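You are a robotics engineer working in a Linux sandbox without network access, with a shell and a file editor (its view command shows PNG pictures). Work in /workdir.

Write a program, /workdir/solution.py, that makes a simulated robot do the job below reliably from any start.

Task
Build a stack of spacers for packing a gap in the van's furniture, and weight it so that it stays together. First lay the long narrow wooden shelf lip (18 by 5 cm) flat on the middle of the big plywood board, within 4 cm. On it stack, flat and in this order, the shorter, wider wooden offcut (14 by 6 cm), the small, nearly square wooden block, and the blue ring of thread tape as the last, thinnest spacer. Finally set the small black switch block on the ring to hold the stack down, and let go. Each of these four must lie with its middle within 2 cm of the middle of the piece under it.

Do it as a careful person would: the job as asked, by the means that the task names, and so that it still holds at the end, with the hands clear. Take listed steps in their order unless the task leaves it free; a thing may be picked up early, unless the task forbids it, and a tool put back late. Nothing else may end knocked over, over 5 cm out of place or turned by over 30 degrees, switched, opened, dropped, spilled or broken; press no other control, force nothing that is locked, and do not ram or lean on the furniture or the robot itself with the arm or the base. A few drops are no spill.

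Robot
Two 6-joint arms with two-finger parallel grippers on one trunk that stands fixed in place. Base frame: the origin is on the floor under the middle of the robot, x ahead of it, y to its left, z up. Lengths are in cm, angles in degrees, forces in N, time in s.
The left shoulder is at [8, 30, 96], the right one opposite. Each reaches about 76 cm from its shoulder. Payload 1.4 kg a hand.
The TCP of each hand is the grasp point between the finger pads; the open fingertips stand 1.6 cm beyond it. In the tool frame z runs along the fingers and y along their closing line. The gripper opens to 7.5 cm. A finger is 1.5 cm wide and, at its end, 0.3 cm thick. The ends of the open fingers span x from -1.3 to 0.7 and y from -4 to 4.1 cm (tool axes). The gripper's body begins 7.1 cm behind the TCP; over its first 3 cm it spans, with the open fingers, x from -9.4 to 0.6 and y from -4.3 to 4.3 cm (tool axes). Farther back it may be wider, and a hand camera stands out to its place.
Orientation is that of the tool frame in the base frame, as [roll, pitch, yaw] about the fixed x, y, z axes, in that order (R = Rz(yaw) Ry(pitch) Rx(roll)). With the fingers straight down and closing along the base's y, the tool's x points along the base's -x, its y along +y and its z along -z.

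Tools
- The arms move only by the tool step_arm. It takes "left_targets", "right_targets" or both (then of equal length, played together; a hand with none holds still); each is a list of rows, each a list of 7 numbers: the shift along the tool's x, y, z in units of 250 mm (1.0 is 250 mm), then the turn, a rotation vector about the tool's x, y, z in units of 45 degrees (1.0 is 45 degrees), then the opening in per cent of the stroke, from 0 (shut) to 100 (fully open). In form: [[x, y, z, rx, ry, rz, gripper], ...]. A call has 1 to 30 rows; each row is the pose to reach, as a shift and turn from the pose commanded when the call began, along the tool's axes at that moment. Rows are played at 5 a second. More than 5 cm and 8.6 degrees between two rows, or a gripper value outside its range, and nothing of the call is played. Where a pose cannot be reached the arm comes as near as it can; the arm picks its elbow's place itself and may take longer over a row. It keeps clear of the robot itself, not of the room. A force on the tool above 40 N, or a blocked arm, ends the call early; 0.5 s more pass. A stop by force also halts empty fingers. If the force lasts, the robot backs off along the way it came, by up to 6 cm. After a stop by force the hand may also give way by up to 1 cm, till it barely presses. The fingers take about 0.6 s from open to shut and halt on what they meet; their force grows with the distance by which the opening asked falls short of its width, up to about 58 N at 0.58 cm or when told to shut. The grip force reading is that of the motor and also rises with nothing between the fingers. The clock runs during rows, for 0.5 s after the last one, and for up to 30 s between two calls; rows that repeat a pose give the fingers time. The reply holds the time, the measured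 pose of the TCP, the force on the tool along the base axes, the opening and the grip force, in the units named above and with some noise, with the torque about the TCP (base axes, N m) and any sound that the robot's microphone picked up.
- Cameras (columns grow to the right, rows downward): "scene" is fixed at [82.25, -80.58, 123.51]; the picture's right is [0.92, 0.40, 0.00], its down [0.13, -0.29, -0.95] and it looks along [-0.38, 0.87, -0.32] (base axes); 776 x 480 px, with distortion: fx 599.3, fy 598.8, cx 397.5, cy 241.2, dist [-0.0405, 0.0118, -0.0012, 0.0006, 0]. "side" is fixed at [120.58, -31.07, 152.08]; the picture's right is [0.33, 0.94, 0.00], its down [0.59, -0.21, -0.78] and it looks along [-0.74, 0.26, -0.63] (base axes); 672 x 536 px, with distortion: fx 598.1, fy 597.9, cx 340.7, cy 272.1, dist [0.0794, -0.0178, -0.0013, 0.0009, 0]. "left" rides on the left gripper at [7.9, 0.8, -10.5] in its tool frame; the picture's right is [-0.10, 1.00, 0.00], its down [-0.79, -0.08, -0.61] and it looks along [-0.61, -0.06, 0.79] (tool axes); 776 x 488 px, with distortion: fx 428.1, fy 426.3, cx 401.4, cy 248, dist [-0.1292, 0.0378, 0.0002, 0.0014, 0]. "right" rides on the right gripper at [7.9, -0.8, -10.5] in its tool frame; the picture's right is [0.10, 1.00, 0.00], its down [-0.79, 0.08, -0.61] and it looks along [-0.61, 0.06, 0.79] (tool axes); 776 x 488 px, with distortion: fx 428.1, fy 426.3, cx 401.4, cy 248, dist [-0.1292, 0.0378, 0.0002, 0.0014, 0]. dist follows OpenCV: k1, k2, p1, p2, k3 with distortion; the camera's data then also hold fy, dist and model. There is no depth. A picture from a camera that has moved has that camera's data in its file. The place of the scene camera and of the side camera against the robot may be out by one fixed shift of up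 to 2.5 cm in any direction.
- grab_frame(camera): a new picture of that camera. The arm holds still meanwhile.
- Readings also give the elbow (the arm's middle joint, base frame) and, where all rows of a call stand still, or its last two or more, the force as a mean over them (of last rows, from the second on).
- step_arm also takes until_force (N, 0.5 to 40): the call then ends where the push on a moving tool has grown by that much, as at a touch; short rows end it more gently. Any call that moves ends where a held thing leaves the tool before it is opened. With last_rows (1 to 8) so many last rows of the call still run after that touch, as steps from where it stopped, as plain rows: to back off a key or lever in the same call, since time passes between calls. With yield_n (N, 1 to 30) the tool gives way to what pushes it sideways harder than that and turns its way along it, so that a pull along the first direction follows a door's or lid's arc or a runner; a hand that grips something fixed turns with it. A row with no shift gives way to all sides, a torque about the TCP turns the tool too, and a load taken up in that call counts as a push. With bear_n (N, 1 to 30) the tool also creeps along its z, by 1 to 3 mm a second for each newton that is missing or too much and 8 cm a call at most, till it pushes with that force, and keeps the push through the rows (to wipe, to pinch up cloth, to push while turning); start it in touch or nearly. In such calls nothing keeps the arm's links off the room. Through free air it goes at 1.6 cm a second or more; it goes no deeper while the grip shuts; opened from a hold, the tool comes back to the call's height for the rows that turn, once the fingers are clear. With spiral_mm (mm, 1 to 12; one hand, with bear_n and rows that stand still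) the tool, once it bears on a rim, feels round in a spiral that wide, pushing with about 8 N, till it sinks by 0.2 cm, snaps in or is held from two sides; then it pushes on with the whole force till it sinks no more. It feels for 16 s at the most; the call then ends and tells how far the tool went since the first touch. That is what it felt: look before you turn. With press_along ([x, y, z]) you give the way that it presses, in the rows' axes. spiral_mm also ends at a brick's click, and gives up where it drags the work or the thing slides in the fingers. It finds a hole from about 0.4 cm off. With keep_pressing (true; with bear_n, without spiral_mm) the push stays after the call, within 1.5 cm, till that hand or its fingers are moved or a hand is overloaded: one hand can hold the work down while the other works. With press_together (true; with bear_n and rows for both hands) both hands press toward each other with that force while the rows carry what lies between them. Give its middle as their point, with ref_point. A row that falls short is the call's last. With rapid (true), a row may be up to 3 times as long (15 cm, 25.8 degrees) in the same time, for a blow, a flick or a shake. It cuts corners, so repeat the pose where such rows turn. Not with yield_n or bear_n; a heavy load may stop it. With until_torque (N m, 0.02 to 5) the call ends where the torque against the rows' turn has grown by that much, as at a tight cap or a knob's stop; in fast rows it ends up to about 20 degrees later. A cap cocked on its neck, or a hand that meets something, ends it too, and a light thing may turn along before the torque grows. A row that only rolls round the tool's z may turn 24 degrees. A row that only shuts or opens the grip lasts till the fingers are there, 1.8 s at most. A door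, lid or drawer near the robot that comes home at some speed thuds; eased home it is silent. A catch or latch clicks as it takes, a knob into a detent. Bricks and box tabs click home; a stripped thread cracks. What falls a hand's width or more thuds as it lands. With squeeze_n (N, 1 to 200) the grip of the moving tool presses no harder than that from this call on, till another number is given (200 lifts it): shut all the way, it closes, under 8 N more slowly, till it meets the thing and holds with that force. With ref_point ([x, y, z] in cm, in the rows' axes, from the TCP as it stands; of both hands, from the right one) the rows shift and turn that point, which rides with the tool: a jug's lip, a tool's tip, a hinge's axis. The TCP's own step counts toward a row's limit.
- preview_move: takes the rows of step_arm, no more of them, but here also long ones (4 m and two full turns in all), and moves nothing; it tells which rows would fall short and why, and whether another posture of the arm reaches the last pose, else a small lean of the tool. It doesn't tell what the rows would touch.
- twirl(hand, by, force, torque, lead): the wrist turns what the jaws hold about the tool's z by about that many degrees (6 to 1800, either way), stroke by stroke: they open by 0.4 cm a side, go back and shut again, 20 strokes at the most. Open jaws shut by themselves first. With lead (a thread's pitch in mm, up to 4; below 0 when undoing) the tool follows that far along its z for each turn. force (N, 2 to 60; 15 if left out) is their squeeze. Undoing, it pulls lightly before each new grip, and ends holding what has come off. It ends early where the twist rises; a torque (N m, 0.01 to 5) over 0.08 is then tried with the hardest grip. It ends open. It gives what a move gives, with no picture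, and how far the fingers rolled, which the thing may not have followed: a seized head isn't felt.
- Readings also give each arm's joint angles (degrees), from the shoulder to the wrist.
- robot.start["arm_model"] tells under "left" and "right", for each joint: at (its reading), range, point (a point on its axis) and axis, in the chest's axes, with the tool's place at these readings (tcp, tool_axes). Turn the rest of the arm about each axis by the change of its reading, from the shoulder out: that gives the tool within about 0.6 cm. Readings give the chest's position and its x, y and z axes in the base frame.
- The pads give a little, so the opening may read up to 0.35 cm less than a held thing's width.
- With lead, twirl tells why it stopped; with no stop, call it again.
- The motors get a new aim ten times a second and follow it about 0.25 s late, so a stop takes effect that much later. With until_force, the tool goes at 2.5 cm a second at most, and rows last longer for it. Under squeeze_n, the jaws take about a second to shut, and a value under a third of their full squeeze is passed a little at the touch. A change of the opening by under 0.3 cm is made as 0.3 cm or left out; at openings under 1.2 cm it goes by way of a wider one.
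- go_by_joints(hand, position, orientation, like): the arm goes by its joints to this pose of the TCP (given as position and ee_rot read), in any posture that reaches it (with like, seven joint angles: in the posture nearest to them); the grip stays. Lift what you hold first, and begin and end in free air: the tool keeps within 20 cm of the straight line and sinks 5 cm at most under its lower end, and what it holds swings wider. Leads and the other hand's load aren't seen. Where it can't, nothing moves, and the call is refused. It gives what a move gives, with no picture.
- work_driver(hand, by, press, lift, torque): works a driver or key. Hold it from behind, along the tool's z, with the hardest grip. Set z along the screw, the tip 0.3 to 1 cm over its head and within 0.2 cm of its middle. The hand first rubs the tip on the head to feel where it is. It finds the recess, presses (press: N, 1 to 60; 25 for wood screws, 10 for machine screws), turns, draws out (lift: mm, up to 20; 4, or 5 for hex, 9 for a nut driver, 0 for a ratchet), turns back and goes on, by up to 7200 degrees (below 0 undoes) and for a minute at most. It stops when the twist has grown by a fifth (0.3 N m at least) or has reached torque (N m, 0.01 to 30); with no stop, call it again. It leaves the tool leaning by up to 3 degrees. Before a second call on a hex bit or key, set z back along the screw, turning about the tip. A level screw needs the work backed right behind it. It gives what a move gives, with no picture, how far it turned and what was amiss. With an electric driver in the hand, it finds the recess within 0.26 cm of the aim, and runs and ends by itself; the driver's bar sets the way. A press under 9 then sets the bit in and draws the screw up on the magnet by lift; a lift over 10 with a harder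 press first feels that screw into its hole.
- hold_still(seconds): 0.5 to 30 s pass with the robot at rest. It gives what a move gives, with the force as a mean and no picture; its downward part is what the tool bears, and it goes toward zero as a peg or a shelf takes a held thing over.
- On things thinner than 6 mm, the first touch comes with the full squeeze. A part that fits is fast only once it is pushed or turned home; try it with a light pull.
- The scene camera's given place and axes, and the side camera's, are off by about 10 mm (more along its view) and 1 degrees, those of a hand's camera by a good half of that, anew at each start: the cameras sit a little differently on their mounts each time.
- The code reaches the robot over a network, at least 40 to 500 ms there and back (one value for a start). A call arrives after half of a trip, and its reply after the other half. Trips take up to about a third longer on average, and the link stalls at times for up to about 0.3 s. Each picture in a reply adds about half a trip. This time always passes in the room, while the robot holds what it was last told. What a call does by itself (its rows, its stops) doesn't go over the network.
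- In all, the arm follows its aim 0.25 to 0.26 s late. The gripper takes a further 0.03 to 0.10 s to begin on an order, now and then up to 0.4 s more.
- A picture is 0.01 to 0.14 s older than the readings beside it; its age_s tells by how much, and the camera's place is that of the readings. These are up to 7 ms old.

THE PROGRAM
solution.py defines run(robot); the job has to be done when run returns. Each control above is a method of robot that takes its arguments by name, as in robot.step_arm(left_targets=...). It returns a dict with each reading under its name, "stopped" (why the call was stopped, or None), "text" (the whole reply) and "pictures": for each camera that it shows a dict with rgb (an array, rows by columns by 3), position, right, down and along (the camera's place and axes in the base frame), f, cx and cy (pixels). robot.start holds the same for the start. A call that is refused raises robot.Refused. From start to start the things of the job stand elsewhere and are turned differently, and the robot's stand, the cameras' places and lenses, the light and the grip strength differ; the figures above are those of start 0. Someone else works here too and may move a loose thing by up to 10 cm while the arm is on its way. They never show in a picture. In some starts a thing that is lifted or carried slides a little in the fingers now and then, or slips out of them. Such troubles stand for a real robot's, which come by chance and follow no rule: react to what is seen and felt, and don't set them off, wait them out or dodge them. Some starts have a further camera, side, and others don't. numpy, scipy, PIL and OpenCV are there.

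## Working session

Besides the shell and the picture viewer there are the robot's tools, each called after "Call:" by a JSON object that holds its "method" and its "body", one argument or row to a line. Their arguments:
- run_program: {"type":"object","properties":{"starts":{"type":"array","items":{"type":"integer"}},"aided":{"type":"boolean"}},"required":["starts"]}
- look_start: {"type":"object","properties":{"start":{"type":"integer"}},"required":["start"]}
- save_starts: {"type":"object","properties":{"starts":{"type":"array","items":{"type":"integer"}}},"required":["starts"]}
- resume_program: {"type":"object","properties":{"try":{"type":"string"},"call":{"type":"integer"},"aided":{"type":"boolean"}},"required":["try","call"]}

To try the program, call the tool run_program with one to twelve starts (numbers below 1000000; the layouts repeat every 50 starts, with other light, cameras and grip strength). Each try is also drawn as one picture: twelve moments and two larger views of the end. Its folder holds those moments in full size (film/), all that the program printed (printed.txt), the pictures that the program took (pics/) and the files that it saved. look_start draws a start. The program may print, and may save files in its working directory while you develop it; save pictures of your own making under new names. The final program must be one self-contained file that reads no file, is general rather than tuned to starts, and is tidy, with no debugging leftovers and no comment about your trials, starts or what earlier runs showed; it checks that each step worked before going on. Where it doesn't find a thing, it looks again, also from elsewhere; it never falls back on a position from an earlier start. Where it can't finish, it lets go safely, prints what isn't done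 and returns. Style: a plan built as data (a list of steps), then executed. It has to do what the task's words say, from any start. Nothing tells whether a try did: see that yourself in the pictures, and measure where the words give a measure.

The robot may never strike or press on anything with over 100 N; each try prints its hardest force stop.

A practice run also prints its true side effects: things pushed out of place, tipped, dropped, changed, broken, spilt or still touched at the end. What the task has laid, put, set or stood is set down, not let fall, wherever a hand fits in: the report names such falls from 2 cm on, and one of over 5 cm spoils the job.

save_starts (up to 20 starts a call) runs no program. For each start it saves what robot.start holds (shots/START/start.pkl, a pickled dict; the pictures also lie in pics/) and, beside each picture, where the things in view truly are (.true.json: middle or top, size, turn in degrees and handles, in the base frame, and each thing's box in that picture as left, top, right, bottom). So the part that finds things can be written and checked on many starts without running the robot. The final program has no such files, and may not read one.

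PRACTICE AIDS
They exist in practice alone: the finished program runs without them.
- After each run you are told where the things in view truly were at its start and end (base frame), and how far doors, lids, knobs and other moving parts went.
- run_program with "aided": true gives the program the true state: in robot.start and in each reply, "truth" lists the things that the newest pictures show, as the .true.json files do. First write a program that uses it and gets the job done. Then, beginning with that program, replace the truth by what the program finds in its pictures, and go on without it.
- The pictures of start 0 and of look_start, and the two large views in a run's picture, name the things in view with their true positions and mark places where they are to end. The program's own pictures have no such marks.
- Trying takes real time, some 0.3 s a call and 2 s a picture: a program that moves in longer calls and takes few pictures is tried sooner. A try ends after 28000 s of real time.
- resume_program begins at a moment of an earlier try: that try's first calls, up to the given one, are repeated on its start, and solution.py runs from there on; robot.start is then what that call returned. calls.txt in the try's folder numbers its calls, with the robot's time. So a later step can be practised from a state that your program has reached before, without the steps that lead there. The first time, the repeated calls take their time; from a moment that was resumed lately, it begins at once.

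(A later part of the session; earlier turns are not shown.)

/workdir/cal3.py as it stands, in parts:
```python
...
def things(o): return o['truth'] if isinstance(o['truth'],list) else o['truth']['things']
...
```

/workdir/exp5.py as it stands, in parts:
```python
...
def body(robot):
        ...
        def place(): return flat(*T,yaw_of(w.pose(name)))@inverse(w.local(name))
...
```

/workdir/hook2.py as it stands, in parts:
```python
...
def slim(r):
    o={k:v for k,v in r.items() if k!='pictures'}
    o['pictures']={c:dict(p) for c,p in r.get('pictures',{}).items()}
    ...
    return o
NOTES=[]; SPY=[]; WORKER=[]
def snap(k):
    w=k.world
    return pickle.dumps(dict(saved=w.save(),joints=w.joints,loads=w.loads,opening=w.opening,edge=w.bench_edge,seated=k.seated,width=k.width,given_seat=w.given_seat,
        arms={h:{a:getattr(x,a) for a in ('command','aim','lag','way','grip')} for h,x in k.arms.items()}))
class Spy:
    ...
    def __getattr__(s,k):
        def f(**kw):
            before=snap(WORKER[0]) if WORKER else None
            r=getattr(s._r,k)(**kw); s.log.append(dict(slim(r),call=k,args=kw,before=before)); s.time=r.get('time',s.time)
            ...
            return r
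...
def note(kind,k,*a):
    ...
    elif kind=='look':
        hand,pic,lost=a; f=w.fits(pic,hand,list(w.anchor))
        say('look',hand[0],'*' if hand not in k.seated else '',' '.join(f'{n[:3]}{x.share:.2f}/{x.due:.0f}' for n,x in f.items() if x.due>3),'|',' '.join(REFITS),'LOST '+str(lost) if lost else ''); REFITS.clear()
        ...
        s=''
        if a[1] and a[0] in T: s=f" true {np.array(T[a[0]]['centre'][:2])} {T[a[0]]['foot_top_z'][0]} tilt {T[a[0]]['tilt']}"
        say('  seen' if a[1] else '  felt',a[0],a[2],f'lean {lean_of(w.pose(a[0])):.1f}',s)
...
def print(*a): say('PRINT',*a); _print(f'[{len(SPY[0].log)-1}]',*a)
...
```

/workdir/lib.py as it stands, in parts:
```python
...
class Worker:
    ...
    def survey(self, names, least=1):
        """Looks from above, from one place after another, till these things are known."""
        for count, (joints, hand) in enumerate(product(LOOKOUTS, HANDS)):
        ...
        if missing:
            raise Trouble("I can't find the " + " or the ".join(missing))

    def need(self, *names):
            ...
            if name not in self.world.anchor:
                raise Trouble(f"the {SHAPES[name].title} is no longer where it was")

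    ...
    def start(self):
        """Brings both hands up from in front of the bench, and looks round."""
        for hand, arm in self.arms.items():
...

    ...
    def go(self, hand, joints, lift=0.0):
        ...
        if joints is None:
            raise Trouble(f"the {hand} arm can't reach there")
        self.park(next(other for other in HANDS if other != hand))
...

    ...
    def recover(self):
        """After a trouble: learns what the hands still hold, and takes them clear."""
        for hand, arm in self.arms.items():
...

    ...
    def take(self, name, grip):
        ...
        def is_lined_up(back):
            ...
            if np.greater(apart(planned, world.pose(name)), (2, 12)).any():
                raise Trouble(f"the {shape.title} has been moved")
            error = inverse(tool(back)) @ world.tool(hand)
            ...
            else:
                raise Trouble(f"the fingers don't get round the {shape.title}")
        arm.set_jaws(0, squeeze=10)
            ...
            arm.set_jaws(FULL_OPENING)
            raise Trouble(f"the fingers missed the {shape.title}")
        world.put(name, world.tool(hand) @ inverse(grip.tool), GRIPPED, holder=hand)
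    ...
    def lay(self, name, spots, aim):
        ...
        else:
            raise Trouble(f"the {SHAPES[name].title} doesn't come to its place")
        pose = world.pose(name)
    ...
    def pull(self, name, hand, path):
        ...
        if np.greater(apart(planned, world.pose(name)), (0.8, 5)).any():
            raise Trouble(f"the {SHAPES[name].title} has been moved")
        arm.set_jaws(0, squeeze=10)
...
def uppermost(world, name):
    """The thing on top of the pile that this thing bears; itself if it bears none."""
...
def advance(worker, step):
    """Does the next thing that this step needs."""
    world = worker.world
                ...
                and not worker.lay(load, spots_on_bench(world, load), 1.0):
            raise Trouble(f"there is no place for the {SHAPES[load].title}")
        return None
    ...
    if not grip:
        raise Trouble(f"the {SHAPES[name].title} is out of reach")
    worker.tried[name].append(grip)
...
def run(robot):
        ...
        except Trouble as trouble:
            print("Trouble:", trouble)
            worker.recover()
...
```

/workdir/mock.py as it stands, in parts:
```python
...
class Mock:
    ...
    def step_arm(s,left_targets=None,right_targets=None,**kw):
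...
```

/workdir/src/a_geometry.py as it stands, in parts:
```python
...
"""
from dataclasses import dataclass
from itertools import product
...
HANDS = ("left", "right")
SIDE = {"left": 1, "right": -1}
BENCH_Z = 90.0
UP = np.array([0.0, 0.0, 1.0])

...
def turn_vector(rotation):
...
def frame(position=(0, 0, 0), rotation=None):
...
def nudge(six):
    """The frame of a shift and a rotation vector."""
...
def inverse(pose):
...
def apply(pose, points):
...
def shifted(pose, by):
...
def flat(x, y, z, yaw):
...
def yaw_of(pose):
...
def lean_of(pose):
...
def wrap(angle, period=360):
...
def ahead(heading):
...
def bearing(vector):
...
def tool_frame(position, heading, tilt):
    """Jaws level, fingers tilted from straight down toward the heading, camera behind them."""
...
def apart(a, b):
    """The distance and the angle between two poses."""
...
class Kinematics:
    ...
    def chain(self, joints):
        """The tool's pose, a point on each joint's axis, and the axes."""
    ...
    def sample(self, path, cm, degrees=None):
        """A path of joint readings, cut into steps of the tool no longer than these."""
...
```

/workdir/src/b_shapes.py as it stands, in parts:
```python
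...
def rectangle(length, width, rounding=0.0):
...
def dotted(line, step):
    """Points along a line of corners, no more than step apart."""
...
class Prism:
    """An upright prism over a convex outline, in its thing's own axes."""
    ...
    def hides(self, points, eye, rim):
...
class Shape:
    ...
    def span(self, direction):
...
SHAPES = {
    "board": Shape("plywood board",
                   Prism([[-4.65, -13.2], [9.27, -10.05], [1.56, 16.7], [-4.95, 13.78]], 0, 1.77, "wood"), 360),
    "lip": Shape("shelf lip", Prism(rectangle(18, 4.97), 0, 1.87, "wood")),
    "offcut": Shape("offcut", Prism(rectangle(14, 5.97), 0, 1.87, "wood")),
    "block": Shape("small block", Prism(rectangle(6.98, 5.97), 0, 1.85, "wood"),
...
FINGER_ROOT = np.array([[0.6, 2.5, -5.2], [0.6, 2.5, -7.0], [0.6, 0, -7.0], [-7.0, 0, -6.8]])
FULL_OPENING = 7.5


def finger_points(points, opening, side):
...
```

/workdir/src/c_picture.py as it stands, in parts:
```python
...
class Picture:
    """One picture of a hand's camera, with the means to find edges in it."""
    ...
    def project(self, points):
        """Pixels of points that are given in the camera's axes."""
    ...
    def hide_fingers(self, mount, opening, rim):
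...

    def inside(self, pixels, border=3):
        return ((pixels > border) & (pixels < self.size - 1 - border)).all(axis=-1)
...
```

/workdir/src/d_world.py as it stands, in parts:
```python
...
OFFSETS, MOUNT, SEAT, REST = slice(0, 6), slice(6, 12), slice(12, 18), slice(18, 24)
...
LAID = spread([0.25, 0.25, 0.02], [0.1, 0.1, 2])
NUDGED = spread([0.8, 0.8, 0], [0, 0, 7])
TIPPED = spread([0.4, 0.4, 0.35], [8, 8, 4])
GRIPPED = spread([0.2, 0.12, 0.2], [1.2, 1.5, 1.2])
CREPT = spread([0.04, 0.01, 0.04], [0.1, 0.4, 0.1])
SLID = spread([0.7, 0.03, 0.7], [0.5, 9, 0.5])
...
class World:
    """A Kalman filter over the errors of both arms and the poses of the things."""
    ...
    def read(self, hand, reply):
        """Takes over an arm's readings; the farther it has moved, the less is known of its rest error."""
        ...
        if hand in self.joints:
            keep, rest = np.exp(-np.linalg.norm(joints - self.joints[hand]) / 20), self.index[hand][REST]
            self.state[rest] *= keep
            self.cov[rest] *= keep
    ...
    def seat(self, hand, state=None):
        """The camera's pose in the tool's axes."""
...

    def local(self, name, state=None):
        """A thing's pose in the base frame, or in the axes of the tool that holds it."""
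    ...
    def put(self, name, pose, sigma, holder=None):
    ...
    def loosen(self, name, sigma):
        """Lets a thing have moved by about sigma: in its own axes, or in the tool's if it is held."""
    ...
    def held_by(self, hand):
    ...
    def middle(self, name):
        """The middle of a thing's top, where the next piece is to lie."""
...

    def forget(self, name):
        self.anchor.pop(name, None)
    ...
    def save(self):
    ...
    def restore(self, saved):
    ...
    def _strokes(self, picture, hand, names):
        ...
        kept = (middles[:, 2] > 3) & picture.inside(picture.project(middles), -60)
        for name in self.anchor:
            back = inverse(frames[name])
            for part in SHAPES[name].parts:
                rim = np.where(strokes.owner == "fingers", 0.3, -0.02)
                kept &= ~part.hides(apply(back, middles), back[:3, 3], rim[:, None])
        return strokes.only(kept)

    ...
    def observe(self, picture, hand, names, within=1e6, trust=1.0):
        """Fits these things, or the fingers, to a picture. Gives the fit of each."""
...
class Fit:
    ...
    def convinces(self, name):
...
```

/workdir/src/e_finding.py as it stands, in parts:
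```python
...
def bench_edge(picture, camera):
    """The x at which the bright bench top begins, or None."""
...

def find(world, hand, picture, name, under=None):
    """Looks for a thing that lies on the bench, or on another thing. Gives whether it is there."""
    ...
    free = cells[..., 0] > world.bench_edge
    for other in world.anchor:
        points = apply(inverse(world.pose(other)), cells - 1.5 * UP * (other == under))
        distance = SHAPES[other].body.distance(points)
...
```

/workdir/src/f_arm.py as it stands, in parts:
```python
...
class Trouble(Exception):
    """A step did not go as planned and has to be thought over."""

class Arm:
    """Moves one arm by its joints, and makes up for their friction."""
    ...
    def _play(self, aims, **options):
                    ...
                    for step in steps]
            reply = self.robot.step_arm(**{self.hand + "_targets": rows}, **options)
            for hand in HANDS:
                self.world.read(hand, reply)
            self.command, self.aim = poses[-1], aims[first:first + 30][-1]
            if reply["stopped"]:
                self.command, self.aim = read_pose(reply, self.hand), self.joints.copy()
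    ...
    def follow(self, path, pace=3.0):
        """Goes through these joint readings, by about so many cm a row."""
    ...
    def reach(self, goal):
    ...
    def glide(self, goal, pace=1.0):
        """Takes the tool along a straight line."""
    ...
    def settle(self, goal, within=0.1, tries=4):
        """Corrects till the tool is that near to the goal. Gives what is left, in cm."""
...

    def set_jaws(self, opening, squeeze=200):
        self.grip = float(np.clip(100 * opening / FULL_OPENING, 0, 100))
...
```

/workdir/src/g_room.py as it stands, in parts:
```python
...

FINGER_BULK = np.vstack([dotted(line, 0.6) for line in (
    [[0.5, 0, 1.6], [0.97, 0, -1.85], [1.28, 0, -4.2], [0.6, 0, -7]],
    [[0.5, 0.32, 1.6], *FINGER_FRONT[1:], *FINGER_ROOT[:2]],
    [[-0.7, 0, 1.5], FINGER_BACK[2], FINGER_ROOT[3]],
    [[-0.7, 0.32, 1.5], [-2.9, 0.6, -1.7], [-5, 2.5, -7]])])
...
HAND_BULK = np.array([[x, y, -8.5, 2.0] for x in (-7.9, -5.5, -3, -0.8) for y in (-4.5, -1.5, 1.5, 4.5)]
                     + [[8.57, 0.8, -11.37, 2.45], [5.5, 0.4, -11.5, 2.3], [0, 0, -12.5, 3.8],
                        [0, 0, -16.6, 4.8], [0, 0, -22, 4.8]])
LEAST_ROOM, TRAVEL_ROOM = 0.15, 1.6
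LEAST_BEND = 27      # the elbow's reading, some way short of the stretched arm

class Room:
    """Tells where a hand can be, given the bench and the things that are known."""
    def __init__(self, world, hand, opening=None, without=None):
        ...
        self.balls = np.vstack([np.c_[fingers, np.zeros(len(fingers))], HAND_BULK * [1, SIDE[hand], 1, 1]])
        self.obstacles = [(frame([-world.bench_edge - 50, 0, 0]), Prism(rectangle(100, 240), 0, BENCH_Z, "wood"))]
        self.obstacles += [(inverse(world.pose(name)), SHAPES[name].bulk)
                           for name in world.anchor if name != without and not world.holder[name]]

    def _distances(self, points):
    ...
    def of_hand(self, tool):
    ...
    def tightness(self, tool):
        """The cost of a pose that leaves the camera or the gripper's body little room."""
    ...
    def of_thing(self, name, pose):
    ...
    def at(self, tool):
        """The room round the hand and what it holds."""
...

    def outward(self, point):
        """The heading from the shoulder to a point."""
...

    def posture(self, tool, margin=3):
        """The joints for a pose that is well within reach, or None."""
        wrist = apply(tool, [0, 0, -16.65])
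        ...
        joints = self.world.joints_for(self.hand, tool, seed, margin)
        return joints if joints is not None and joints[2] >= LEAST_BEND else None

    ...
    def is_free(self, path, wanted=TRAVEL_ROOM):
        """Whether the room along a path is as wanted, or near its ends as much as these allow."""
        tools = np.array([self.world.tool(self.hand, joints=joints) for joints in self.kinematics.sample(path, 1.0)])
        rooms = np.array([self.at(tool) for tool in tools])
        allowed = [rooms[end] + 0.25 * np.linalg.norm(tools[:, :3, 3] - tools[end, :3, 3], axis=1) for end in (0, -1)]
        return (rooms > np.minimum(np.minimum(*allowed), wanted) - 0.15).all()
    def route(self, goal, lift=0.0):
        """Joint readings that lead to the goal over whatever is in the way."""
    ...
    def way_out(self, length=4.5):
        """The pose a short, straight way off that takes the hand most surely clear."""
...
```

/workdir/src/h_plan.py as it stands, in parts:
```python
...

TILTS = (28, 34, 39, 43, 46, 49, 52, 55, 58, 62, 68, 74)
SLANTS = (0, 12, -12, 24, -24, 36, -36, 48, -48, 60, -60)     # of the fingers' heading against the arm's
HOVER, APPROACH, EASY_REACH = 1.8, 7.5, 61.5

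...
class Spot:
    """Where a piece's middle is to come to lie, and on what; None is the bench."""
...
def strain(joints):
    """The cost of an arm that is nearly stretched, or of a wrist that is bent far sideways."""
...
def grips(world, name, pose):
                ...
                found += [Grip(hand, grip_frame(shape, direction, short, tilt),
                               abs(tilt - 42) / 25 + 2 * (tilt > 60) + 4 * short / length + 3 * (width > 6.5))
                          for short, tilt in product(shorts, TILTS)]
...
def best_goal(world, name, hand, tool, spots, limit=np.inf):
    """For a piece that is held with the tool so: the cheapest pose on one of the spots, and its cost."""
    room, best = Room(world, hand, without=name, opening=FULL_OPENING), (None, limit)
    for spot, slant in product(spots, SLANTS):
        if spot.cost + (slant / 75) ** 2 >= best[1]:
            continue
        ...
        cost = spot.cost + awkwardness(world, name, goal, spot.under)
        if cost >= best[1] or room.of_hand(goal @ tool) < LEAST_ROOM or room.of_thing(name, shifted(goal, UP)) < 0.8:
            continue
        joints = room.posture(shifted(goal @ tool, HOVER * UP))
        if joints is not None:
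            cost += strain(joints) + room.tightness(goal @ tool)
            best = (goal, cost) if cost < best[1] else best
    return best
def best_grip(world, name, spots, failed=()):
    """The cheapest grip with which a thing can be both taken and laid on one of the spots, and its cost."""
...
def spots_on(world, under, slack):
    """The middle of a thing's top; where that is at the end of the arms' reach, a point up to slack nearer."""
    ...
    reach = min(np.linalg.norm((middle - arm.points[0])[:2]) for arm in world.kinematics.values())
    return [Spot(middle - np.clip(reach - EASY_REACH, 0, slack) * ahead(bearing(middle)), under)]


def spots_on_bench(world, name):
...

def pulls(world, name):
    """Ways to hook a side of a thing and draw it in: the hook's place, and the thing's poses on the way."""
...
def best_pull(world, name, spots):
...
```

View /workdir/v/a.png

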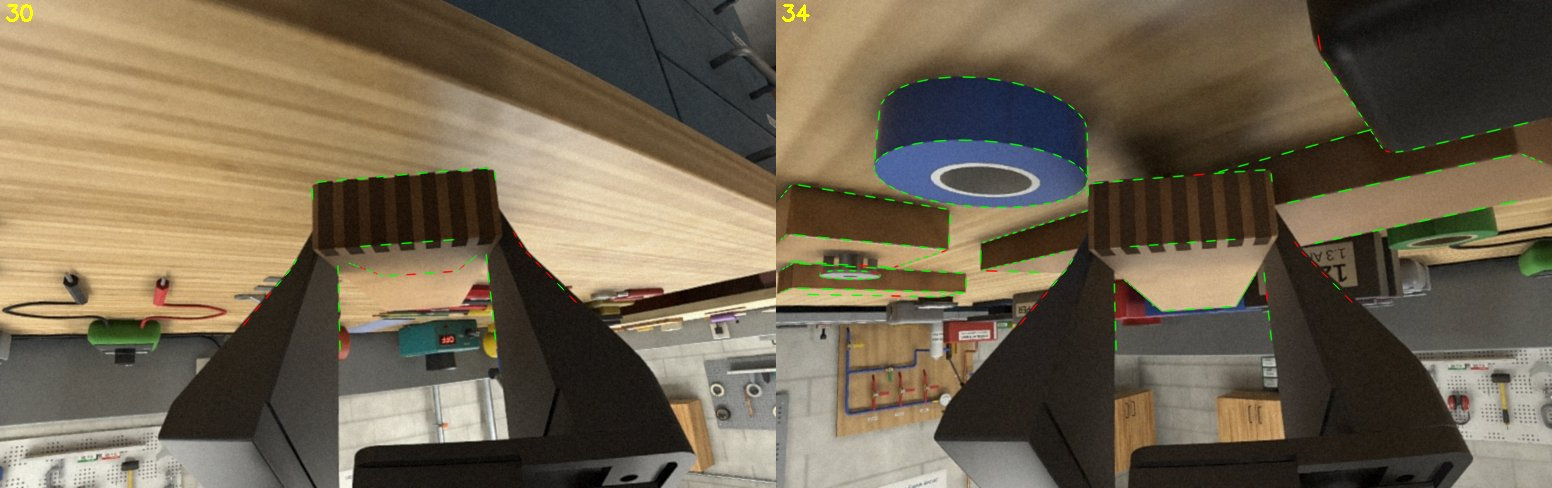

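```bash
cd /workdir && cp -r src src_011 && python3 - <<'E'
import re
def sub(f,a,b,n=1):
    s=open(f'src/{f}').read(); assert s.count(a)>=1,(f,a); assert n==0 or s.count(a)==n,(f,a,s.count(a)); open(f'src/{f}','w').write(s.replace(a,b))
# shapes: move the hand's bulk here
s=open('src/g_room.py').read()
i,j=s.index('FINGER_BULK = '),s.index('LEAST_ROOM, TRAVEL')
bulk=s[i:j]; open('src/g_room.py','w').write(s[:i]+s[j:])
sub('b_shapes.py','FULL_OPENING = 7.5\n',bulk+'FULL_OPENING = 7.5\n')
# picture
sub('c_picture.py','''    def inside(self, pixels, border=3):''','''    def hide(self, points):
        """Leaves out what lies round these points, which are given in the camera's axes."""
        if points[:, 2].min() > 2:
            hull = cv2.convexHull(np.rint(self.project(points)).astype(np.int32))
            cv2.polylines(cv2.fillConvexPoly(self.hidden, hull, 1), [hull], True, 1, 7)

    def inside(self, pixels, border=3):''')
# world
sub('d_world.py','''            keep, rest = np.exp(-np.linalg.norm(joints - self.joints[hand]) / 20), self.index[hand][REST]
''','''            moved = max(np.linalg.norm(joints - self.joints[hand]) - 0.06, 0)
            keep, rest = np.exp(-max(moved / 20, np.sqrt(moved / 40))), self.index[hand][REST]
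''')
sub('d_world.py','''    def local(self, name, state=None):''','''    def bulk(self, hand, joints=None):
        """Balls round an arm and its hand, each as x, y, z and radius."""
        tool = self.tool(hand, joints=joints)
        _, shoulder, elbow, wrist, *_ = self.kinematics[hand].chain(self.joints[hand] if joints is None else joints)[1]
        balls = np.vstack([[0, 0, -2, 4.5], HAND_BULK]) * [1, SIDE[hand], 1, 1]
        links = dotted([shoulder, elbow, wrist], 5)
        return np.vstack([np.c_[apply(tool, balls[:, :3]), balls[:, 3]], np.c_[links, np.full(len(links), 4.8)]])

    def bench(self):
        return Prism(rectangle(100, 240) + [self.bench_edge + 50, 0], 0, BENCH_Z, "wood")

    def local(self, name, state=None):''')
sub('d_world.py','''        for name in self.anchor:
            back = inverse(frames[name])
            for part in SHAPES[name].parts:
                rim = np.where(strokes.owner == "fingers", 0.3, -0.02)
                kept &= ~part.hides(apply(back, middles), back[:3, 3], rim[:, None])
''','''        rim = np.where(strokes.owner == "fingers", 0.3, -0.02)[:, None]
        for name, part in [(name, part) for name in self.anchor for part in SHAPES[name].parts]:
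            back = inverse(frames[name])
            kept &= ~part.hides(apply(back, middles), back[:3, 3], rim)
        back = inverse(frames[None])
        kept &= ~self.bench().hides(apply(back, middles) + 0.2 * UP, back[:3, 3] - 0.2 * UP, 0)
''')
sub('d_world.py','''    def forget(self, name):''','''    def uppermost(self, name):
        """The thing on top of the pile that this thing bears; itself if it bears none."""
        for other in self.anchor:
            if other != name and not self.holder[other]:
                x, y, z = apply(inverse(self.pose(name)), self.pose(other)[:3, 3])
                above = self.pose(other)[2, 3] > self.pose(name)[2, 3] + 0.5
                if above and z > 1 and SHAPES[name].body.distance(np.array([x, y, 0.5])) < 0.5:
                    return self.uppermost(other)
        return name

    def forget(self, name):''')
# arm
sub('f_arm.py','''            reply = self.robot.step_arm(**{self.hand + "_targets": rows}, **options)
''','''            try:
                reply = self.robot.step_arm(**{self.hand + "_targets": rows}, **options)
            except self.robot.Refused as refusal:
                raise Trouble(f"the {self.hand} arm refused to move: {refusal}") from refusal
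''')
sub('f_arm.py','''    def set_jaws(self''','''    def trim(self, point, by, joints, axes):
        """Shifts a point that rides with the tool along some axes, by a few joints. The rest stay stuck."""
        _, pivots, ways = self.kinematics.chain(self.joints)
        slope = np.radians(np.cross(ways, point - pivots))[joints][:, axes].T
        goal = self.joints.copy()
        goal[joints] += np.linalg.lstsq(slope, np.asarray(by)[axes], rcond=None)[0].clip(-2.5, 2.5)
        self.follow([goal], 0.15)

    def set_jaws(self''')
# room
sub('g_room.py','''        self.obstacles = [(frame([-world.bench_edge - 50, 0, 0]), Prism(rectangle(100, 240), 0, BENCH_Z, "wood"))]
        self.obstacles += [(inverse(world.pose(name)), SHAPES[name].bulk)
                           for name in world.anchor if name != without and not world.holder[name]]
''','''        self.obstacles = [(np.eye(4), world.bench())]
        self.obstacles += [(inverse(world.pose(name)), SHAPES[name].bulk)
                           for name in world.anchor if name != without and world.holder[name] != hand]
''')
sub('g_room.py','''    def outward(self, point):''','''    def of_arms(self, joints, other_joints=None):
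        """The room between this arm and the other."""
        own, other = self.world.bulk(self.hand, joints), self.world.bulk(OTHER[self.hand], other_joints)
        return (np.linalg.norm(own[:, None, :3] - other[:, :3], axis=2) - own[:, 3:] - other[:, 3]).min()

    def outward(self, point):''')
sub('g_room.py','''    def posture(self, tool, margin=3):
        """The joints for a pose that is well within reach, or None."""''','''    def posture(self, tool, margin=3):
        """The joints for a pose that is within reach with some degrees to spare, or None."""''')
sub('g_room.py','joints[2] >= LEAST_BEND else','joints[2] >= LEAST_BEND + 2 * margin else')
sub('g_room.py','LEAST_BEND = 27 ','LEAST_BEND = 24 ')
sub('g_room.py','''        tools = np.array([self.world.tool(self.hand, joints=joints) for joints in self.kinematics.sample(path, 1.0)])
        rooms = np.array([self.at(tool) for tool in tools])
''','''        path = self.kinematics.sample(path, 1.0)
        tools = np.array([self.world.tool(self.hand, joints=joints) for joints in path])
        rooms = np.array([self.at(tool) for tool in tools])
        if min(self.of_arms(joints) for joints in path[::-3]) < min(self.of_arms(path[0]) - 0.5, 1):
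            return False
''')
sub('a_geometry.py','SIDE = {"left": 1, "right": -1}\n','SIDE = {"left": 1, "right": -1}\nOTHER = {"left": "right", "right": "left"}\n')
# plan
sub('h_plan.py','58, 62, 68, 74)','58, 61, 65)')
sub('h_plan.py','HOVER, APPROACH, EASY_REACH = 1.8, 7.5, 61.5','HOVER, APPROACH, EASY_REACH = 2.2, 7.5, 60.5')
sub('h_plan.py','abs(tilt - 42) / 25 + 2 * (tilt > 60)','abs(tilt - 42) / 25 + max(tilt - 56, 0) / 4')
sub('h_plan.py','''    room, best = Room(world, hand, without=name, opening=FULL_OPENING), (None, limit)
''','''    room, best = Room(world, hand, without=name, opening=FULL_OPENING), (None, limit)
    least_room, margin = (-0.4, 1) if world.holder[name] else (LEAST_ROOM, 4)
''')
sub('h_plan.py','''        if cost >= best[1] or room.of_hand(goal @ tool) < LEAST_ROOM or room.of_thing(name, shifted(goal, UP)) < 0.8:
            continue
        joints = room.posture(shifted(goal @ tool, HOVER * UP))
        if joints is not None:
            cost += strain(joints) + room.tightness(goal @ tool)
''','''        if cost >= best[1] or room.of_hand(goal @ tool) < least_room or room.of_thing(name, shifted(goal, UP)) < 0.7:
            continue
        joints = room.posture(shifted(goal @ tool, HOVER * UP), margin)
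        if joints is not None:
            cost += strain(joints) + room.tightness(goal @ tool) + 10 * max(0, 0.1 - room.of_hand(goal @ tool))
''')
sub('h_plan.py','''    return [Spot(middle - np.clip(reach - EASY_REACH, 0, slack) * ahead(bearing(middle)), under)]
''','''    nearer = np.clip(reach - EASY_REACH, 0, slack)
    return [Spot(middle - way * ahead(bearing(middle)), under, way - nearer) for way in sorted({nearer, slack})]
''')
sub('h_plan.py','''def pulls(world, name):''','''def side_view(world, hand, point, busy_joints):
    """The joints from which a hand's camera best sees a point across the other arm's work, or None."""
    room, best = Room(world, hand), (None, np.inf)
    across = bearing(world.tool(OTHER[hand], joints=busy_joints)[:, 2]) + 90
    for slant, distance, tilt in product(SLANTS, (11, 13, 16), (36, 42)):
        heading = room.outward(point) + slant
        tool = tool_frame(point - distance * ahead(heading) + (distance / 3 + 0.5) * UP, heading, tilt)
        joints = room.posture(tool)
        if joints is not None and room.of_hand(tool) > 2 and room.of_arms(joints, busy_joints) > 3:
            cost = abs(wrap(heading - across, 180)) / 25 + distance / 8 + strain(joints) / 2
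            best = (joints, cost) if cost < best[1] else best
    return best[0]


def pulls(world, name):''')
E
cat > src/i_work.py <<'E'


# ---------------------------------------------------------------- the work

# Joint readings from which a hand's camera sees the bench from above.
LOOKOUTS = ([55, 7, 58, 84, 130, -112], [5, -5, 67, 83, 106, -112], [22, 21, 39, 83, 63, 107],
            [-16, -5, 78, 70, 55, 97], [34, 20, 45, 72, 100, -108])
SHOULDER, WRIST = [1], [3, 4]      # the joints that make the last, fine moves
CUBE = np.array(list(product((-0.8, 0.8), repeat=3)))


def home(hand):
    return tool_frame([37, 36 * SIDE[hand], 105], 0, 15)


class Eyes:
    """Keeps the world up to date by the hands' cameras."""

    def __init__(self, robot, world):
        self.robot, self.world = robot, world
        self.seated, self.edges = set(), []
        self.doubted = set()      # things that a picture did not show where they were last seen

    def knows(self, *names):
        return all(name in self.world.anchor and name not in self.doubted for name in names)

    def need(self, *names):
        for name in names:
            if not self.knows(name):
                raise Trouble(f"the {SHAPES[name].title} is no longer where it was")

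    def _picture(self, hand):
        """A new picture, with the robot's own parts left out."""
        world, other = self.world, OTHER[hand]
        picture = Picture(self.robot.grab_frame(camera=hand)["pictures"][hand])
        if hand not in self.seated and world.opening[hand] > FULL_OPENING - 0.2:
            saved = world.save()
            if world.observe(picture, hand, ["fingers"], trust=0.2)["fingers"].share > 0.9:
                self.seated.add(hand)
            else:
                world.restore(saved)
        picture.hide_fingers(world.seat(hand), world.opening[hand], 6 if hand in self.seated else 12)
        to_camera = inverse(world.camera(hand))
        for side, blade in product((1, -1), (FINGER_BULK[:, 2] > -2, FINGER_BULK[:, 2] < -1.5)):
            points = finger_points(FINGER_BULK[blade], world.opening[other], side)
            picture.hide(apply(to_camera @ world.tool(other), points))
        for *middle, radius in world.bulk(other)[1:]:
            picture.hide(apply(to_camera, middle) + radius * CUBE)
        return picture

    def look(self, hand, watch=(), seek=False):
        """Fits the world to a new picture. The watched things may have moved; lost ones are sought if asked."""
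        world, picture = self.world, self._picture(hand)
        load, other_load = world.held_by(hand), world.held_by(OTHER[hand])
        if load:
            world.loosen(load, CREPT)
            self._refit(picture, hand, load, [SLID])
        lying = sorted((name for name in world.anchor if not world.holder[name]), key=lambda name: -world.pose(name)[2, 3])
        saved, firm = world.save(), [name for name in lying if name not in watch and self.knows(name)]
        poor = [name for name, fit in world.observe(picture, hand, firm).items() if fit.due > 6 and fit.share < 0.6]
        if poor:
            world.restore(saved)
            world.observe(picture, hand, [name for name in firm if name not in poor])
        for name in lying:
            if name not in firm or name in poor:
                self._check(picture, hand, name, strictly=name in watch or seek)
                if seek and name in self.doubted:
                    self._seek(picture, hand, name)
        if other_load in watch:
            self._refit(picture, hand, other_load, [CREPT * 4])
        if seek:
            self.edges += filter(None, [bench_edge(picture, world.camera(hand))])
            world.bench_edge = np.median(self.edges) if self.edges else world.bench_edge
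            for name in SHAPES:
                if name not in world.anchor:
                    self._seek(picture, hand, name)
        note("look", self, hand, picture)

    def _check(self, picture, hand, name, strictly):
        """Follows a thing that lies about where it lay, or else comes to doubt it."""
        world, saved = self.world, self.world.save()
        may_tip = world.pose(name)[2, 3] > BENCH_Z + 0.2 and (SHAPES[name].body.tone != "wood" or name in self.doubted)
        fit = self._refit(picture, hand, name, [NUDGED, TIPPED] if may_tip else [NUDGED])
        if fit.convinces(name):
            self.doubted.discard(name)
        elif name in self.doubted or fit.share < (0.55 if strictly else 0.8):
            world.restore(saved)
            if strictly and fit.due > 6 and world.uppermost(name) == name:
                self.doubted.add(name)

    def _refit(self, picture, hand, name, doubts):
        """Fits a thing as it was known, and as if it had moved. Keeps the best of these, and gives its fit."""
        world, saved, trials = self.world, self.world.save(), []
        for doubt in [None, *doubts]:
            if doubt is not None:
                world.loosen(name, doubt)
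            fit = world.observe(picture, hand, [name])[name]
            note("refit", self, name, doubt, fit)
            due = max(fit.due, trials[0][1].due) if trials else fit.due
            missed = (fit.due + due) / 2 - fit.met + bool(trials) * (1 + 0.05 * due)
            trials.append((missed, fit, world.save()))
            world.restore(saved)
            if trials[0][1].due < 6 or missed < 1 + 0.05 * due:
                break
        _, fit, state = min(trials, key=lambda trial: trial[0])
        if fit.share > 0.55:
            world.restore(state)
        return fit

    def _seek(self, picture, hand, name):
        """Looks for a thing on the bench and on the other things."""
        world, saved = self.world, self.world.save()
        world.forget(name)
        levels = [None, *(other for other in world.anchor if self.knows(other) and not world.holder[other])]
        if any(find(world, hand, picture, name, under, self.doubted) for under in levels):
            self.doubted.discard(name)
        else:
            world.restore(saved)


class Worker:
    """Takes, lays and draws things in, and checks each of these as it goes."""

    def __init__(self, robot):
        self.world = World(robot.start)
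        self.eyes = Eyes(robot, self.world)
        self.arms = {hand: Arm(robot, self.world, hand) for hand in HANDS}
        self.width = {}
        self.tried = {name: [] for name in SHAPES}

    # ---- moving

    def start(self):
        """Brings both hands up from in front of the bench, and looks round."""
        for hand, arm in self.arms.items():
            arm.glide(shifted(self.world.tool(hand), 9 * UP), 3)
            arm.follow([arm.reach(home(hand))], 4)
            self.eyes.look(hand)
        self.survey([], least=2)

    def survey(self, names, least=0):
        """Looks from above, from one place after another, till these things are known."""
        lookouts = [(np.array(joints, float), hand) for joints, hand in product(LOOKOUTS, HANDS)]
        for count, (joints, hand) in enumerate(lookouts):
            if count >= least and self.eyes.knows(*names):
                return
            if not self.world.held_by(hand):
                self.park(OTHER[hand])
                if Room(self.world, hand).of_arms(joints) > 4:
                    self.go(hand, joints)
                    self.eyes.look(hand, seek=True)
        if not self.eyes.knows(*names):
            raise Trouble("I can't find the " + " or the ".join(SHAPES[name].title for name in names if not self.eyes.knows(name)))

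    def park(self, hand):
        """Takes an empty hand out of the way."""
        if not self.world.held_by(hand) and apart(self.world.tool(hand), home(hand))[0] > 5:
            self.go(hand, Room(self.world, hand).posture(home(hand)))

    def go(self, hand, joints, lift=0.0):
        if joints is None:
            raise Trouble(f"the {hand} arm can't reach there")
        for waypoint in Room(self.world, hand).route(joints, lift):
            self.arms[hand].follow([waypoint], 2.0 if self.world.held_by(hand) else 3.5)
            self.check_hold(hand)

    def back_off(self, hand):
        self.arms[hand].glide(Room(self.world, hand).way_out())

    def check_hold(self, hand):
        load = self.world.held_by(hand)
        if load and self.world.opening[hand] < self.width[hand] - 0.8:
            self.world.forget(load)
            raise Trouble(f"the {SHAPES[load].title} has slipped out of the fingers")

    def recover(self):
        """After a trouble: learns what the hands still hold, and takes them clear."""
        for hand, arm in self.arms.items():
            with reported():
                if self.world.held_by(hand):
                    arm.set_jaws(0, SHAPES[self.world.held_by(hand)].squeeze)
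                    self.check_hold(hand)
            with reported():
                if Room(self.world, hand).at(self.world.tool(hand)) < TRAVEL_ROOM:
                    self.back_off(hand)
                if not self.world.held_by(hand) and arm.grip < 100:
                    arm.set_jaws(FULL_OPENING)

    def finish(self):
        """Sets down whatever is still held, and takes both hands clear."""
        for hand, arm in self.arms.items():
            load = self.world.held_by(hand)
            with reported():
                if load:
                    self.lay(load, spots_on_bench(self.world, load), aim=1.0)
            with reported():
                if self.world.held_by(hand):
                    drop = Room(self.world, hand).at(self.world.tool(hand))
                    arm.glide(shifted(self.world.tool(hand), -drop * UP), 0.5)
                    self.release(hand, self.world.pose(load))
        for hand in HANDS:
            with reported():
                self.park(hand)

    # ---- handling

    def take(self, name, grip):
        world, hand, arm, shape = self.world, grip.hand, self.arms[grip.hand], SHAPES[name]
        planned, width = world.pose(name), shape.span(grip.tool[:, 1])

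        def tool(back):
            return world.pose(name) @ grip.tool @ frame([0, 0, -back])

        def is_lined_up(back):
            self.eyes.look(hand, watch=[name])
            self.eyes.need(name)
            if np.greater(apart(planned, world.pose(name)), (2, 12)).any():
                raise Trouble(f"the {shape.title} has been moved")
            error = inverse(tool(back)) @ world.tool(hand)
            allowed = np.array([0.25, min(0.3, 0.25 * (FULL_OPENING - width)), 0.25]) + 0.06 * max(back - 2, 0) ** 2
            return (abs(error[:3, 3]) < allowed).all() and apart(error, np.eye(4))[1] < 2.5 + back

        self.park(OTHER[hand])
        self.go(hand, Room(world, hand).posture(tool(APPROACH), margin=1))
        for back in (APPROACH, 3.2, 0):
            for count in range(6):
                if back < APPROACH or count:
                    arm.settle(tool(back), within=0.12, tries=2 + count // 2)
                if is_lined_up(back):
                    break
            else:
                raise Trouble(f"the fingers don't get round the {shape.title}")
        arm.set_jaws(0, squeeze=10)
        self.width[hand] = arm.set_jaws(0, shape.squeeze)
        note("gripped", self, name, hand, width)
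        if not width - 0.5 < self.width[hand] < width + 0.25:
            arm.set_jaws(FULL_OPENING)
            raise Trouble(f"the fingers missed the {shape.title}")
        # The pads have lined the thing up across the jaws; along them it lies as it did.
        miss = inverse(world.tool(hand)) @ tool(0)
        miss = nudge(np.r_[miss[:3, 3], turn_vector(miss[:3, :3])] * [1, 0, 1, 0, 1, 0])
        world.put(name, world.tool(hand) @ miss @ inverse(grip.tool), GRIPPED, holder=hand)
        arm.glide(shifted(world.tool(hand), 1.5 * UP - 0.3 * ahead(bearing(world.tool(hand)[:, 2]))))
        self.back_off(hand)
        self.check_hold(hand)
        self.eyes.look(hand)

    def lay(self, name, spots, aim):
        """Sets the held piece down on the best of the spots, no more than aim off. Gives whether one is in reach."""
        world, hand = self.world, self.world.holder[name]
        planned = best_goal(world, name, hand, inverse(world.local(name)), spots)[0]
        if planned is None:
            return False
        support = [spot.under for spot in spots[:1] if spot.under]
        first = [world.middle(under) for under in support]

        def goal():
            return shifted(planned, world.middle(support[0]) - first[0]) if support else planned

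        def tool(height):
            return shifted(goal(), height * UP) @ inverse(world.local(name))

        def look():
            self.check_hold(hand)
            for camera in cameras:
                self.eyes.look(camera, watch=[*support, name])
            self.eyes.need(*support)
            if apart(goal(), planned)[0] > 2:
                raise Trouble(f"the place for the {SHAPES[name].title} has been moved")
            note("error", self, name, True, world.pose(name)[:3, 3] - goal()[:3, 3])

        hover = Room(world, hand).posture(tool(HOVER), margin=0.5)
        cameras = self._cameras(hand, goal()[:3, 3], hover, both=aim < 0.2)
        self.go(hand, hover, lift=2.5)
        for height in (HOVER, 0.7):
            for count in range(4):
                if height < HOVER or count:
                    self.arms[hand].settle(tool(height), within=0.15, tries=2)
                look()
                if apart(world.pose(name), shifted(goal(), height * UP))[0] < 0.45 * height \
                        and lean_of(world.pose(name)) < 1 + height:
                    break
        self._ease_down(name, goal, look, aim)
        self.release(hand, flat(*world.pose(name)[:2, 3], goal()[2, 3], yaw_of(world.pose(name))))
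        for camera in cameras:
            self.eyes.look(camera, watch=[*support, name])
        return True

    def _cameras(self, hand, point, hover, both):
        """Posts the free hand where it sees the point from the side, or parks it. Gives the hands that watch."""
        other = OTHER[hand]
        post = side_view(self.world, other, point, hover) if both and hover is not None else None
        if post is None:
            self.park(other)
            return [hand]
        self.go(other, post)
        self.eyes.look(other)
        return [hand, other]

    def _ease_down(self, name, goal, look, aim):
        """Centres the held piece by the wrist and lowers it by the shoulder, till a look finds it in place."""
        world, arm, seen = self.world, self.arms[self.world.holder[name]], True
        for count in range(90):
            pose = world.pose(name)
            off = pose[:3, 3] - goal()[:3, 3]
            centred = np.linalg.norm(off[:2]) < aim * (1 + count / 120)
            level, down = lean_of(pose) < 1.5 + count / 60, off[2] < 0.08 + count / 200
            note("error", self, name, False, off)
            if centred and level and not seen and (down or off[2] > 0.3):
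                look()
                seen = True
                continue
            if centred and level and down:
                return
            if not level or np.linalg.norm(off[:2]) > 0.4:
                arm.glide(shifted(goal(), 0.5 * UP) @ inverse(world.local(name)))
            elif centred:
                arm.trim(pose[:3, 3], -(off[2] + 0.05) * UP, SHOULDER, [2])
            elif off[2] < 0.15:
                arm.trim(pose[:3, 3], (0.4 - off[2]) * UP, SHOULDER, [2])
            else:
                arm.trim(pose[:3, 3], -off, WRIST, [0, 1])
            seen = False
            self.check_hold(arm.hand)
        raise Trouble(f"the {SHAPES[name].title} doesn't come to its place")

    def release(self, hand, pose):
        """Lets go of a piece that then lies in about this pose, and takes the hand off it."""
        name, arm = self.world.held_by(hand), self.arms[hand]
        note("release", self, name, hand)
        self.world.put(name, pose, LAID)
        arm.set_jaws(self.width[hand] + 0.6)
        arm.set_jaws(FULL_OPENING)
        self.back_off(hand)

    def pull(self, name, hand, path):
        world, arm, planned = self.world, self.arms[hand], self.world.pose(name)
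        self.park(OTHER[hand])
        self.go(hand, Room(world, hand).posture(shifted(path[0], 3 * UP - 7 * ahead(bearing(path[0][:, 2])))))
        self.eyes.look(hand, watch=[name])
        self.eyes.need(name)
        if np.greater(apart(planned, world.pose(name)), (0.8, 5)).any():
            raise Trouble(f"the {SHAPES[name].title} has been moved")
        arm.set_jaws(0, squeeze=10)
        arm.glide(shifted(path[0], UP), 2)
        arm.settle(path[0], within=0.3)
        arm.settle(path[1], within=0.25)
        world.forget(name)
        arm.follow([arm.reach(tool) for tool in path[2:]], 0.6)
        arm.glide(shifted(path[-1], 3.5 * UP + ahead(bearing(path[-1][:, 2]))))
        arm.set_jaws(FULL_OPENING)


# ---------------------------------------------------------------- the plan

@dataclass
class Step:
    piece: str
    under: str
    within: float        # how far the task lets its middle lie from that of the thing under it
    aim: float           # how exactly it is set down
    slack: float = 0.0   # how much of the allowance may be used to shorten the reach


PLAN = [
    Step("lip", under="board", within=4, aim=0.3, slack=2.2),
    Step("offcut", under="lip", within=2, aim=0.25, slack=0.6),
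    Step("block", under="offcut", within=2, aim=0.25, slack=0.6),
    Step("ring", under="block", within=2, aim=0.06),     # it balances on the block's nut, hardly wider than its hole
    Step("switch", under="ring", within=2, aim=0.1),
]
MOST_ROUNDS, MOST_REPEATS = 45, 4


def is_done(eyes, step):
    world = eyes.world
    if not eyes.knows(step.piece, step.under) or world.holder[step.piece] or world.holder[step.under]:
        return False
    off = world.pose(step.piece)[:3, 3] - world.middle(step.under)
    return np.linalg.norm(off[:2]) < 0.85 * step.within and abs(off[2]) < 0.4 and lean_of(world.pose(step.piece)) < 4


def advance(worker, step):
    """Does the next thing that this step needs."""
    world = worker.world
    load = next(filter(None, map(world.held_by, HANDS)), None)
    if not worker.eyes.knows(step.piece, step.under):
        return worker.survey([step.piece, step.under])
    spots = spots_on(world, step.under, step.slack)
    in_the_way = [name for name in map(world.uppermost, (step.piece, step.under)) if name not in (step.piece, step.under)]
    if load:
        if not (load == step.piece and not in_the_way and worker.lay(load, spots, step.aim)) \
                and not worker.lay(load, spots_on_bench(world, load), 1.0):
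            raise Trouble(f"there is no place for the {SHAPES[load].title}")
        return None
    name = in_the_way[0] if in_the_way else step.piece
    if not worker.eyes.knows(name):
        return worker.survey([name])
    grip = best_grip(world, name, spots, worker.tried[name])[0] if name == step.piece else None
    if not grip and world.pose(name)[2, 3] < BENCH_Z + 0.3:
        pull = best_pull(world, name, spots)
        if pull:
            return worker.pull(name, *pull)
    grip = grip or best_grip(world, name, spots_on_bench(world, name), worker.tried[name])[0]
    if not grip:
        raise Trouble(f"the {SHAPES[name].title} is out of reach")
    worker.tried[name].append(grip)
    note("grip", worker, name, grip)
    return worker.take(name, grip)


def run(robot):
    worker, troubles = Worker(robot), []
    with reported():
        worker.start()
    for _ in range(MOST_ROUNDS):
        step = next((step for step in PLAN if not is_done(worker.eyes, step)), None)
        if step is None or troubles and troubles.count(troubles[-1]) >= MOST_REPEATS:
            break
        try:
            advance(worker, step)
        except Trouble as trouble:
            print("Trouble:", trouble)
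            troubles.append(str(trouble))
            worker.recover()
    worker.finish()
    for step in PLAN:
        if not is_done(worker.eyes, step):
            print(f"Not done: the {SHAPES[step.piece].title} on the {SHAPES[step.under].title}")


def note(*args):
    pass
E
python3 - <<'E'
def sub(f,a,b,n=1):
    s=open(f).read(); assert s.count(a)>=1,(f,a); assert n==0 or s.count(a)==n,(f,a,s.count(a)); open(f,'w').write(s.replace(a,b))
sub('/workdir/src/a_geometry.py','from dataclasses import','from contextlib import contextmanager\nfrom dataclasses import')
sub('/workdir/src/f_arm.py','''class Arm:''','''@contextmanager
def reported():
    """Tells of a trouble, and goes on."""
    try:
        yield
    except Trouble as trouble:
        print("Trouble:", trouble)


class Arm:''')
sub('/workdir/src/e_finding.py','def find(world, hand, picture, name, under=None):','def find(world, hand, picture, name, under=None, doubted=()):')
sub('/workdir/src/e_finding.py','    for other in world.anchor:\n','    for other in set(world.anchor) - set(doubted):\n')
f='/workdir/hook2.py'
sub(f,'seated=k.seated,','seated=k.eyes.seated,doubted=k.eyes.doubted,')
sub(f,"hand,pic,lost=a;","hand,pic=a; lost=sorted(k.doubted);")
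sub(f,"'LOST '","'DOUBT '")
sub(f,"            before=snap","            if len(s.log)>CAP: raise RuntimeError('call cap')\n            before=snap")
sub(f,"NOTES=[];","CAP=520; NOTES=[];")
sub(f,"""s=f" true {np.array(T[a[0]]['centre'][:2])} {T[a[0]]['foot_top_z'][0]} tilt {T[a[0]]['tilt']}\"""","""s=f" true {np.array(T[a[0]]['centre'][:2])} {T[a[0]]['foot_top_z'][0]} tilt {T[a[0]]['tilt']}\"""")
E
cat mock.py; cat plan1.py
```

```text
from dev import *
import lib
from scipy.spatial.transform import Rotation as Ro
class Mock:
    class Refused(Exception): pass
    def __init__(s,n,events=None):
        s.start=start_of(n); s.w=World(s.start); s.T=layout(n); s.calls=0; s.looks=0; s.worst=(9,None); s.events=events or (lambda m:None); s.rows=0
        for k,p in s.T.items(): s.w.put(k,p,LAID)
        s.w.bench_edge=s.T['ring'][0,3]-5
        s.cmd={h:read_pose(s.start,h) for h in HANDS}; s.aim={h:s.w.joints[h].copy() for h in HANDS}; s.stop=None
    def reply(s):
        r={'stopped':s.stop}; s.stop=None
        for h in HANDS:
            k=s.w.kinematics[h]; p=k.forward(s.w.joints[h]); j=np.zeros(7); j[k.used]=s.w.joints[h]
            r.update({h+'_position':p[:3,3],h+'_ee_rot':Ro.from_matrix(p[:3,:3]).as_euler('xyz',degrees=True),h+'_joint angles':j,h+'_opening':s.w.opening[h]})
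        return r
    def drop(s,n):
        p=s.w.pose(n); z=90
        for o in s.w.anchor:
            if o!=n and not s.w.holder[o] and SHAPES[o].bulk.distance(apply(inverse(s.w.pose(o)),p[:3,3])*[1,1,0]+.5*UP)<0 and s.w.pose(o)[2,3]<p[2,3]: z=max(z,s.w.pose(o)[2,3]+SHAPES[o].top)
        s.w.put(n,flat(*p[:2,3],z,yaw_of(p)),LAID)
    def step_arm(s,left_targets=None,right_targets=None,**kw):
        h='left' if left_targets else 'right'; rows=np.array(left_targets or right_targets); w=s.w; k=w.kinematics[h]; s.calls+=1; base=s.cmd[h]; s.rows+=len(rows)
        assert len(rows)<=30
        for r in rows:
            p=base@nudge(np.r_[r[:3]*25,np.radians(r[3:6]*45)]); d,a=apart(p,s.cmd[h]); assert d<=5 and a<=8.6,(d,a); s.cmd[h]=p
            j=k.solve(p,s.aim[h],margin=0); assert j is not None; s.aim[h]=j
            w.joints[h]=w.joints[h].clip(j-Arm.FRICTION,j+Arm.FRICTION); w.loads[h]=k.loads(w.joints[h])
            load=w.held_by(h); want=r[6]*.075
            if load and want>w.opening[h]+.1: s.drop(load)
            elif not load and want<w.opening[h]-.1:
                for n in SHAPES:
                    loc=inverse(w.pose(n))@w.tool(h)
                    if n!='board' and not w.holder[n] and SHAPES[n].body.distance(apply(loc,[0,0,1.0]))<.2 and abs(loc[2,3]-1.9)<1: w.put(n,w.pose(n),LAID,holder=h); w.opening[h]=SHAPES[n].span(loc[:,1])-.05; break
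            if not w.held_by(h): w.opening[h]=want
            if w.opening[h]<1:
                tip=apply(w.tool(h),[1,0,-.6])
                for n in ('lip','offcut','block','ring','switch'):
                    for _ in range(200):
                        P=w.pose(n); pts=apply(inverse(P)@w.tool(h),FINGER_BULK[:14]); dd=SHAPES[n].body.distance(pts)
                        if dd.min()>0: break
                        c=pts[dd.argmin()]; nrm=SHAPES[n].body.normals[:-2]; f=-nrm[(nrm@(inverse(P)@w.tool(h))[:3,2]).argmax()]
                        w.put(n,P@nudge(.03*np.r_[f,0,0,np.cross(c,f)[2]/29]),LAID)
            else:
                rm=Room(w,h).at(w.tool(h))
                if rm<s.worst[0] and s.calls>4: s.worst=(round(rm,2),s.calls)
            s.events(s)
            if s.stop: s.cmd[h]=k.forward(w.joints[h]); s.aim[h]=w.joints[h].copy(); break
        return s.reply()
def look(self,hand,watch=(),seek=()):
    m=self.robot; m.looks+=1; w=self.world; w.bench_edge=m.w.bench_edge-1.2
    for n in SHAPES:
        if (n in w.anchor and not w.holder[n]) or n in seek or (n in w.anchor and m.w.holder[n]):
            if n in w.anchor and apart(w.pose(n),m.w.pose(n))[0]>3 and not seek: w.forget(n)
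            else: w.put(n,m.w.pose(n),LAID,holder=m.w.holder[n])
Worker.look=look
def note(kind,k,*a):
    if kind=='grip': t=k.world.pose(a[0])@a[1].tool; print(f' {a[0]}:{a[1].hand[0]}{bearing(t[:,2]):.0f}/{180-lean_of(t):.0f}',end='')
lib.note=note
if __name__=='__main__':
    for n in map(int,sys.argv[1:]):
        t0=time.time(); m=Mock(n); print(n,end=''); run(m); print('   calls',m.calls,'rows',m.rows,'looks',m.looks,'worst',m.worst,f'{time.time()-t0:.0f}s',flush=True)
from dev import *
def setup(s):
    w=World(start_of(s)); T=layout(s)
    for n in T: w.put(n,T[n],LAID)
    w.bench_edge=T['ring'][0,3]-6.5
    return w,T
def describe(w,n,g):
    t=w.pose(n)@g.tool; return f"{g.hand[0]} hd{bearing(t[:,2]):4.0f} t{180-lean_of(t):.0f} s{np.linalg.norm(g.tool[:2,3]):.0f}"
if __name__=='__main__':
  for s in map(int,sys.argv[1:]):
    w,T=setup(s); under='board'; line=f"{s:2d} x0 {T['ring'][0,3]:.0f},{T['ring'][1,3]:2.0f}"; t0=time.time()
    for n in ('lip','offcut','block','ring','switch'):
        spots=spots_on(w,under,2.2 if n=='lip' else 0); g=best_grip(w,n,spots)[0]
        if g is None:
            p=best_pull(w,n,spots); line+=' PULL '+(f'{p[0][0]} {p[1][2][:2,3]}>{p[1][-1][:2,3]} t{180-lean_of(p[1][0]):.0f}' if p else 'none')
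        if g is None:
            line+=f' | {n} NONE'; w.put(n,flat(*spots[-1].point,-40),LAID)
        else:
            goal,c=best_goal(w,n,g.hand,g.tool,spots); j=Room(w,g.hand).posture(goal@g.tool)
            line+=f" | {describe(w,n,g)}>{bearing((goal@g.tool)[:,2]):3.0f} J{j[2]:.0f}"+(f' n{np.linalg.norm(goal[:3,3]-w.middle(under)):.0f}' if n=='lip' else ''); w.put(n,goal,LAID)
        under=n
    print(line,f'{time.time()-t0:.0f}s',flush=True)
```

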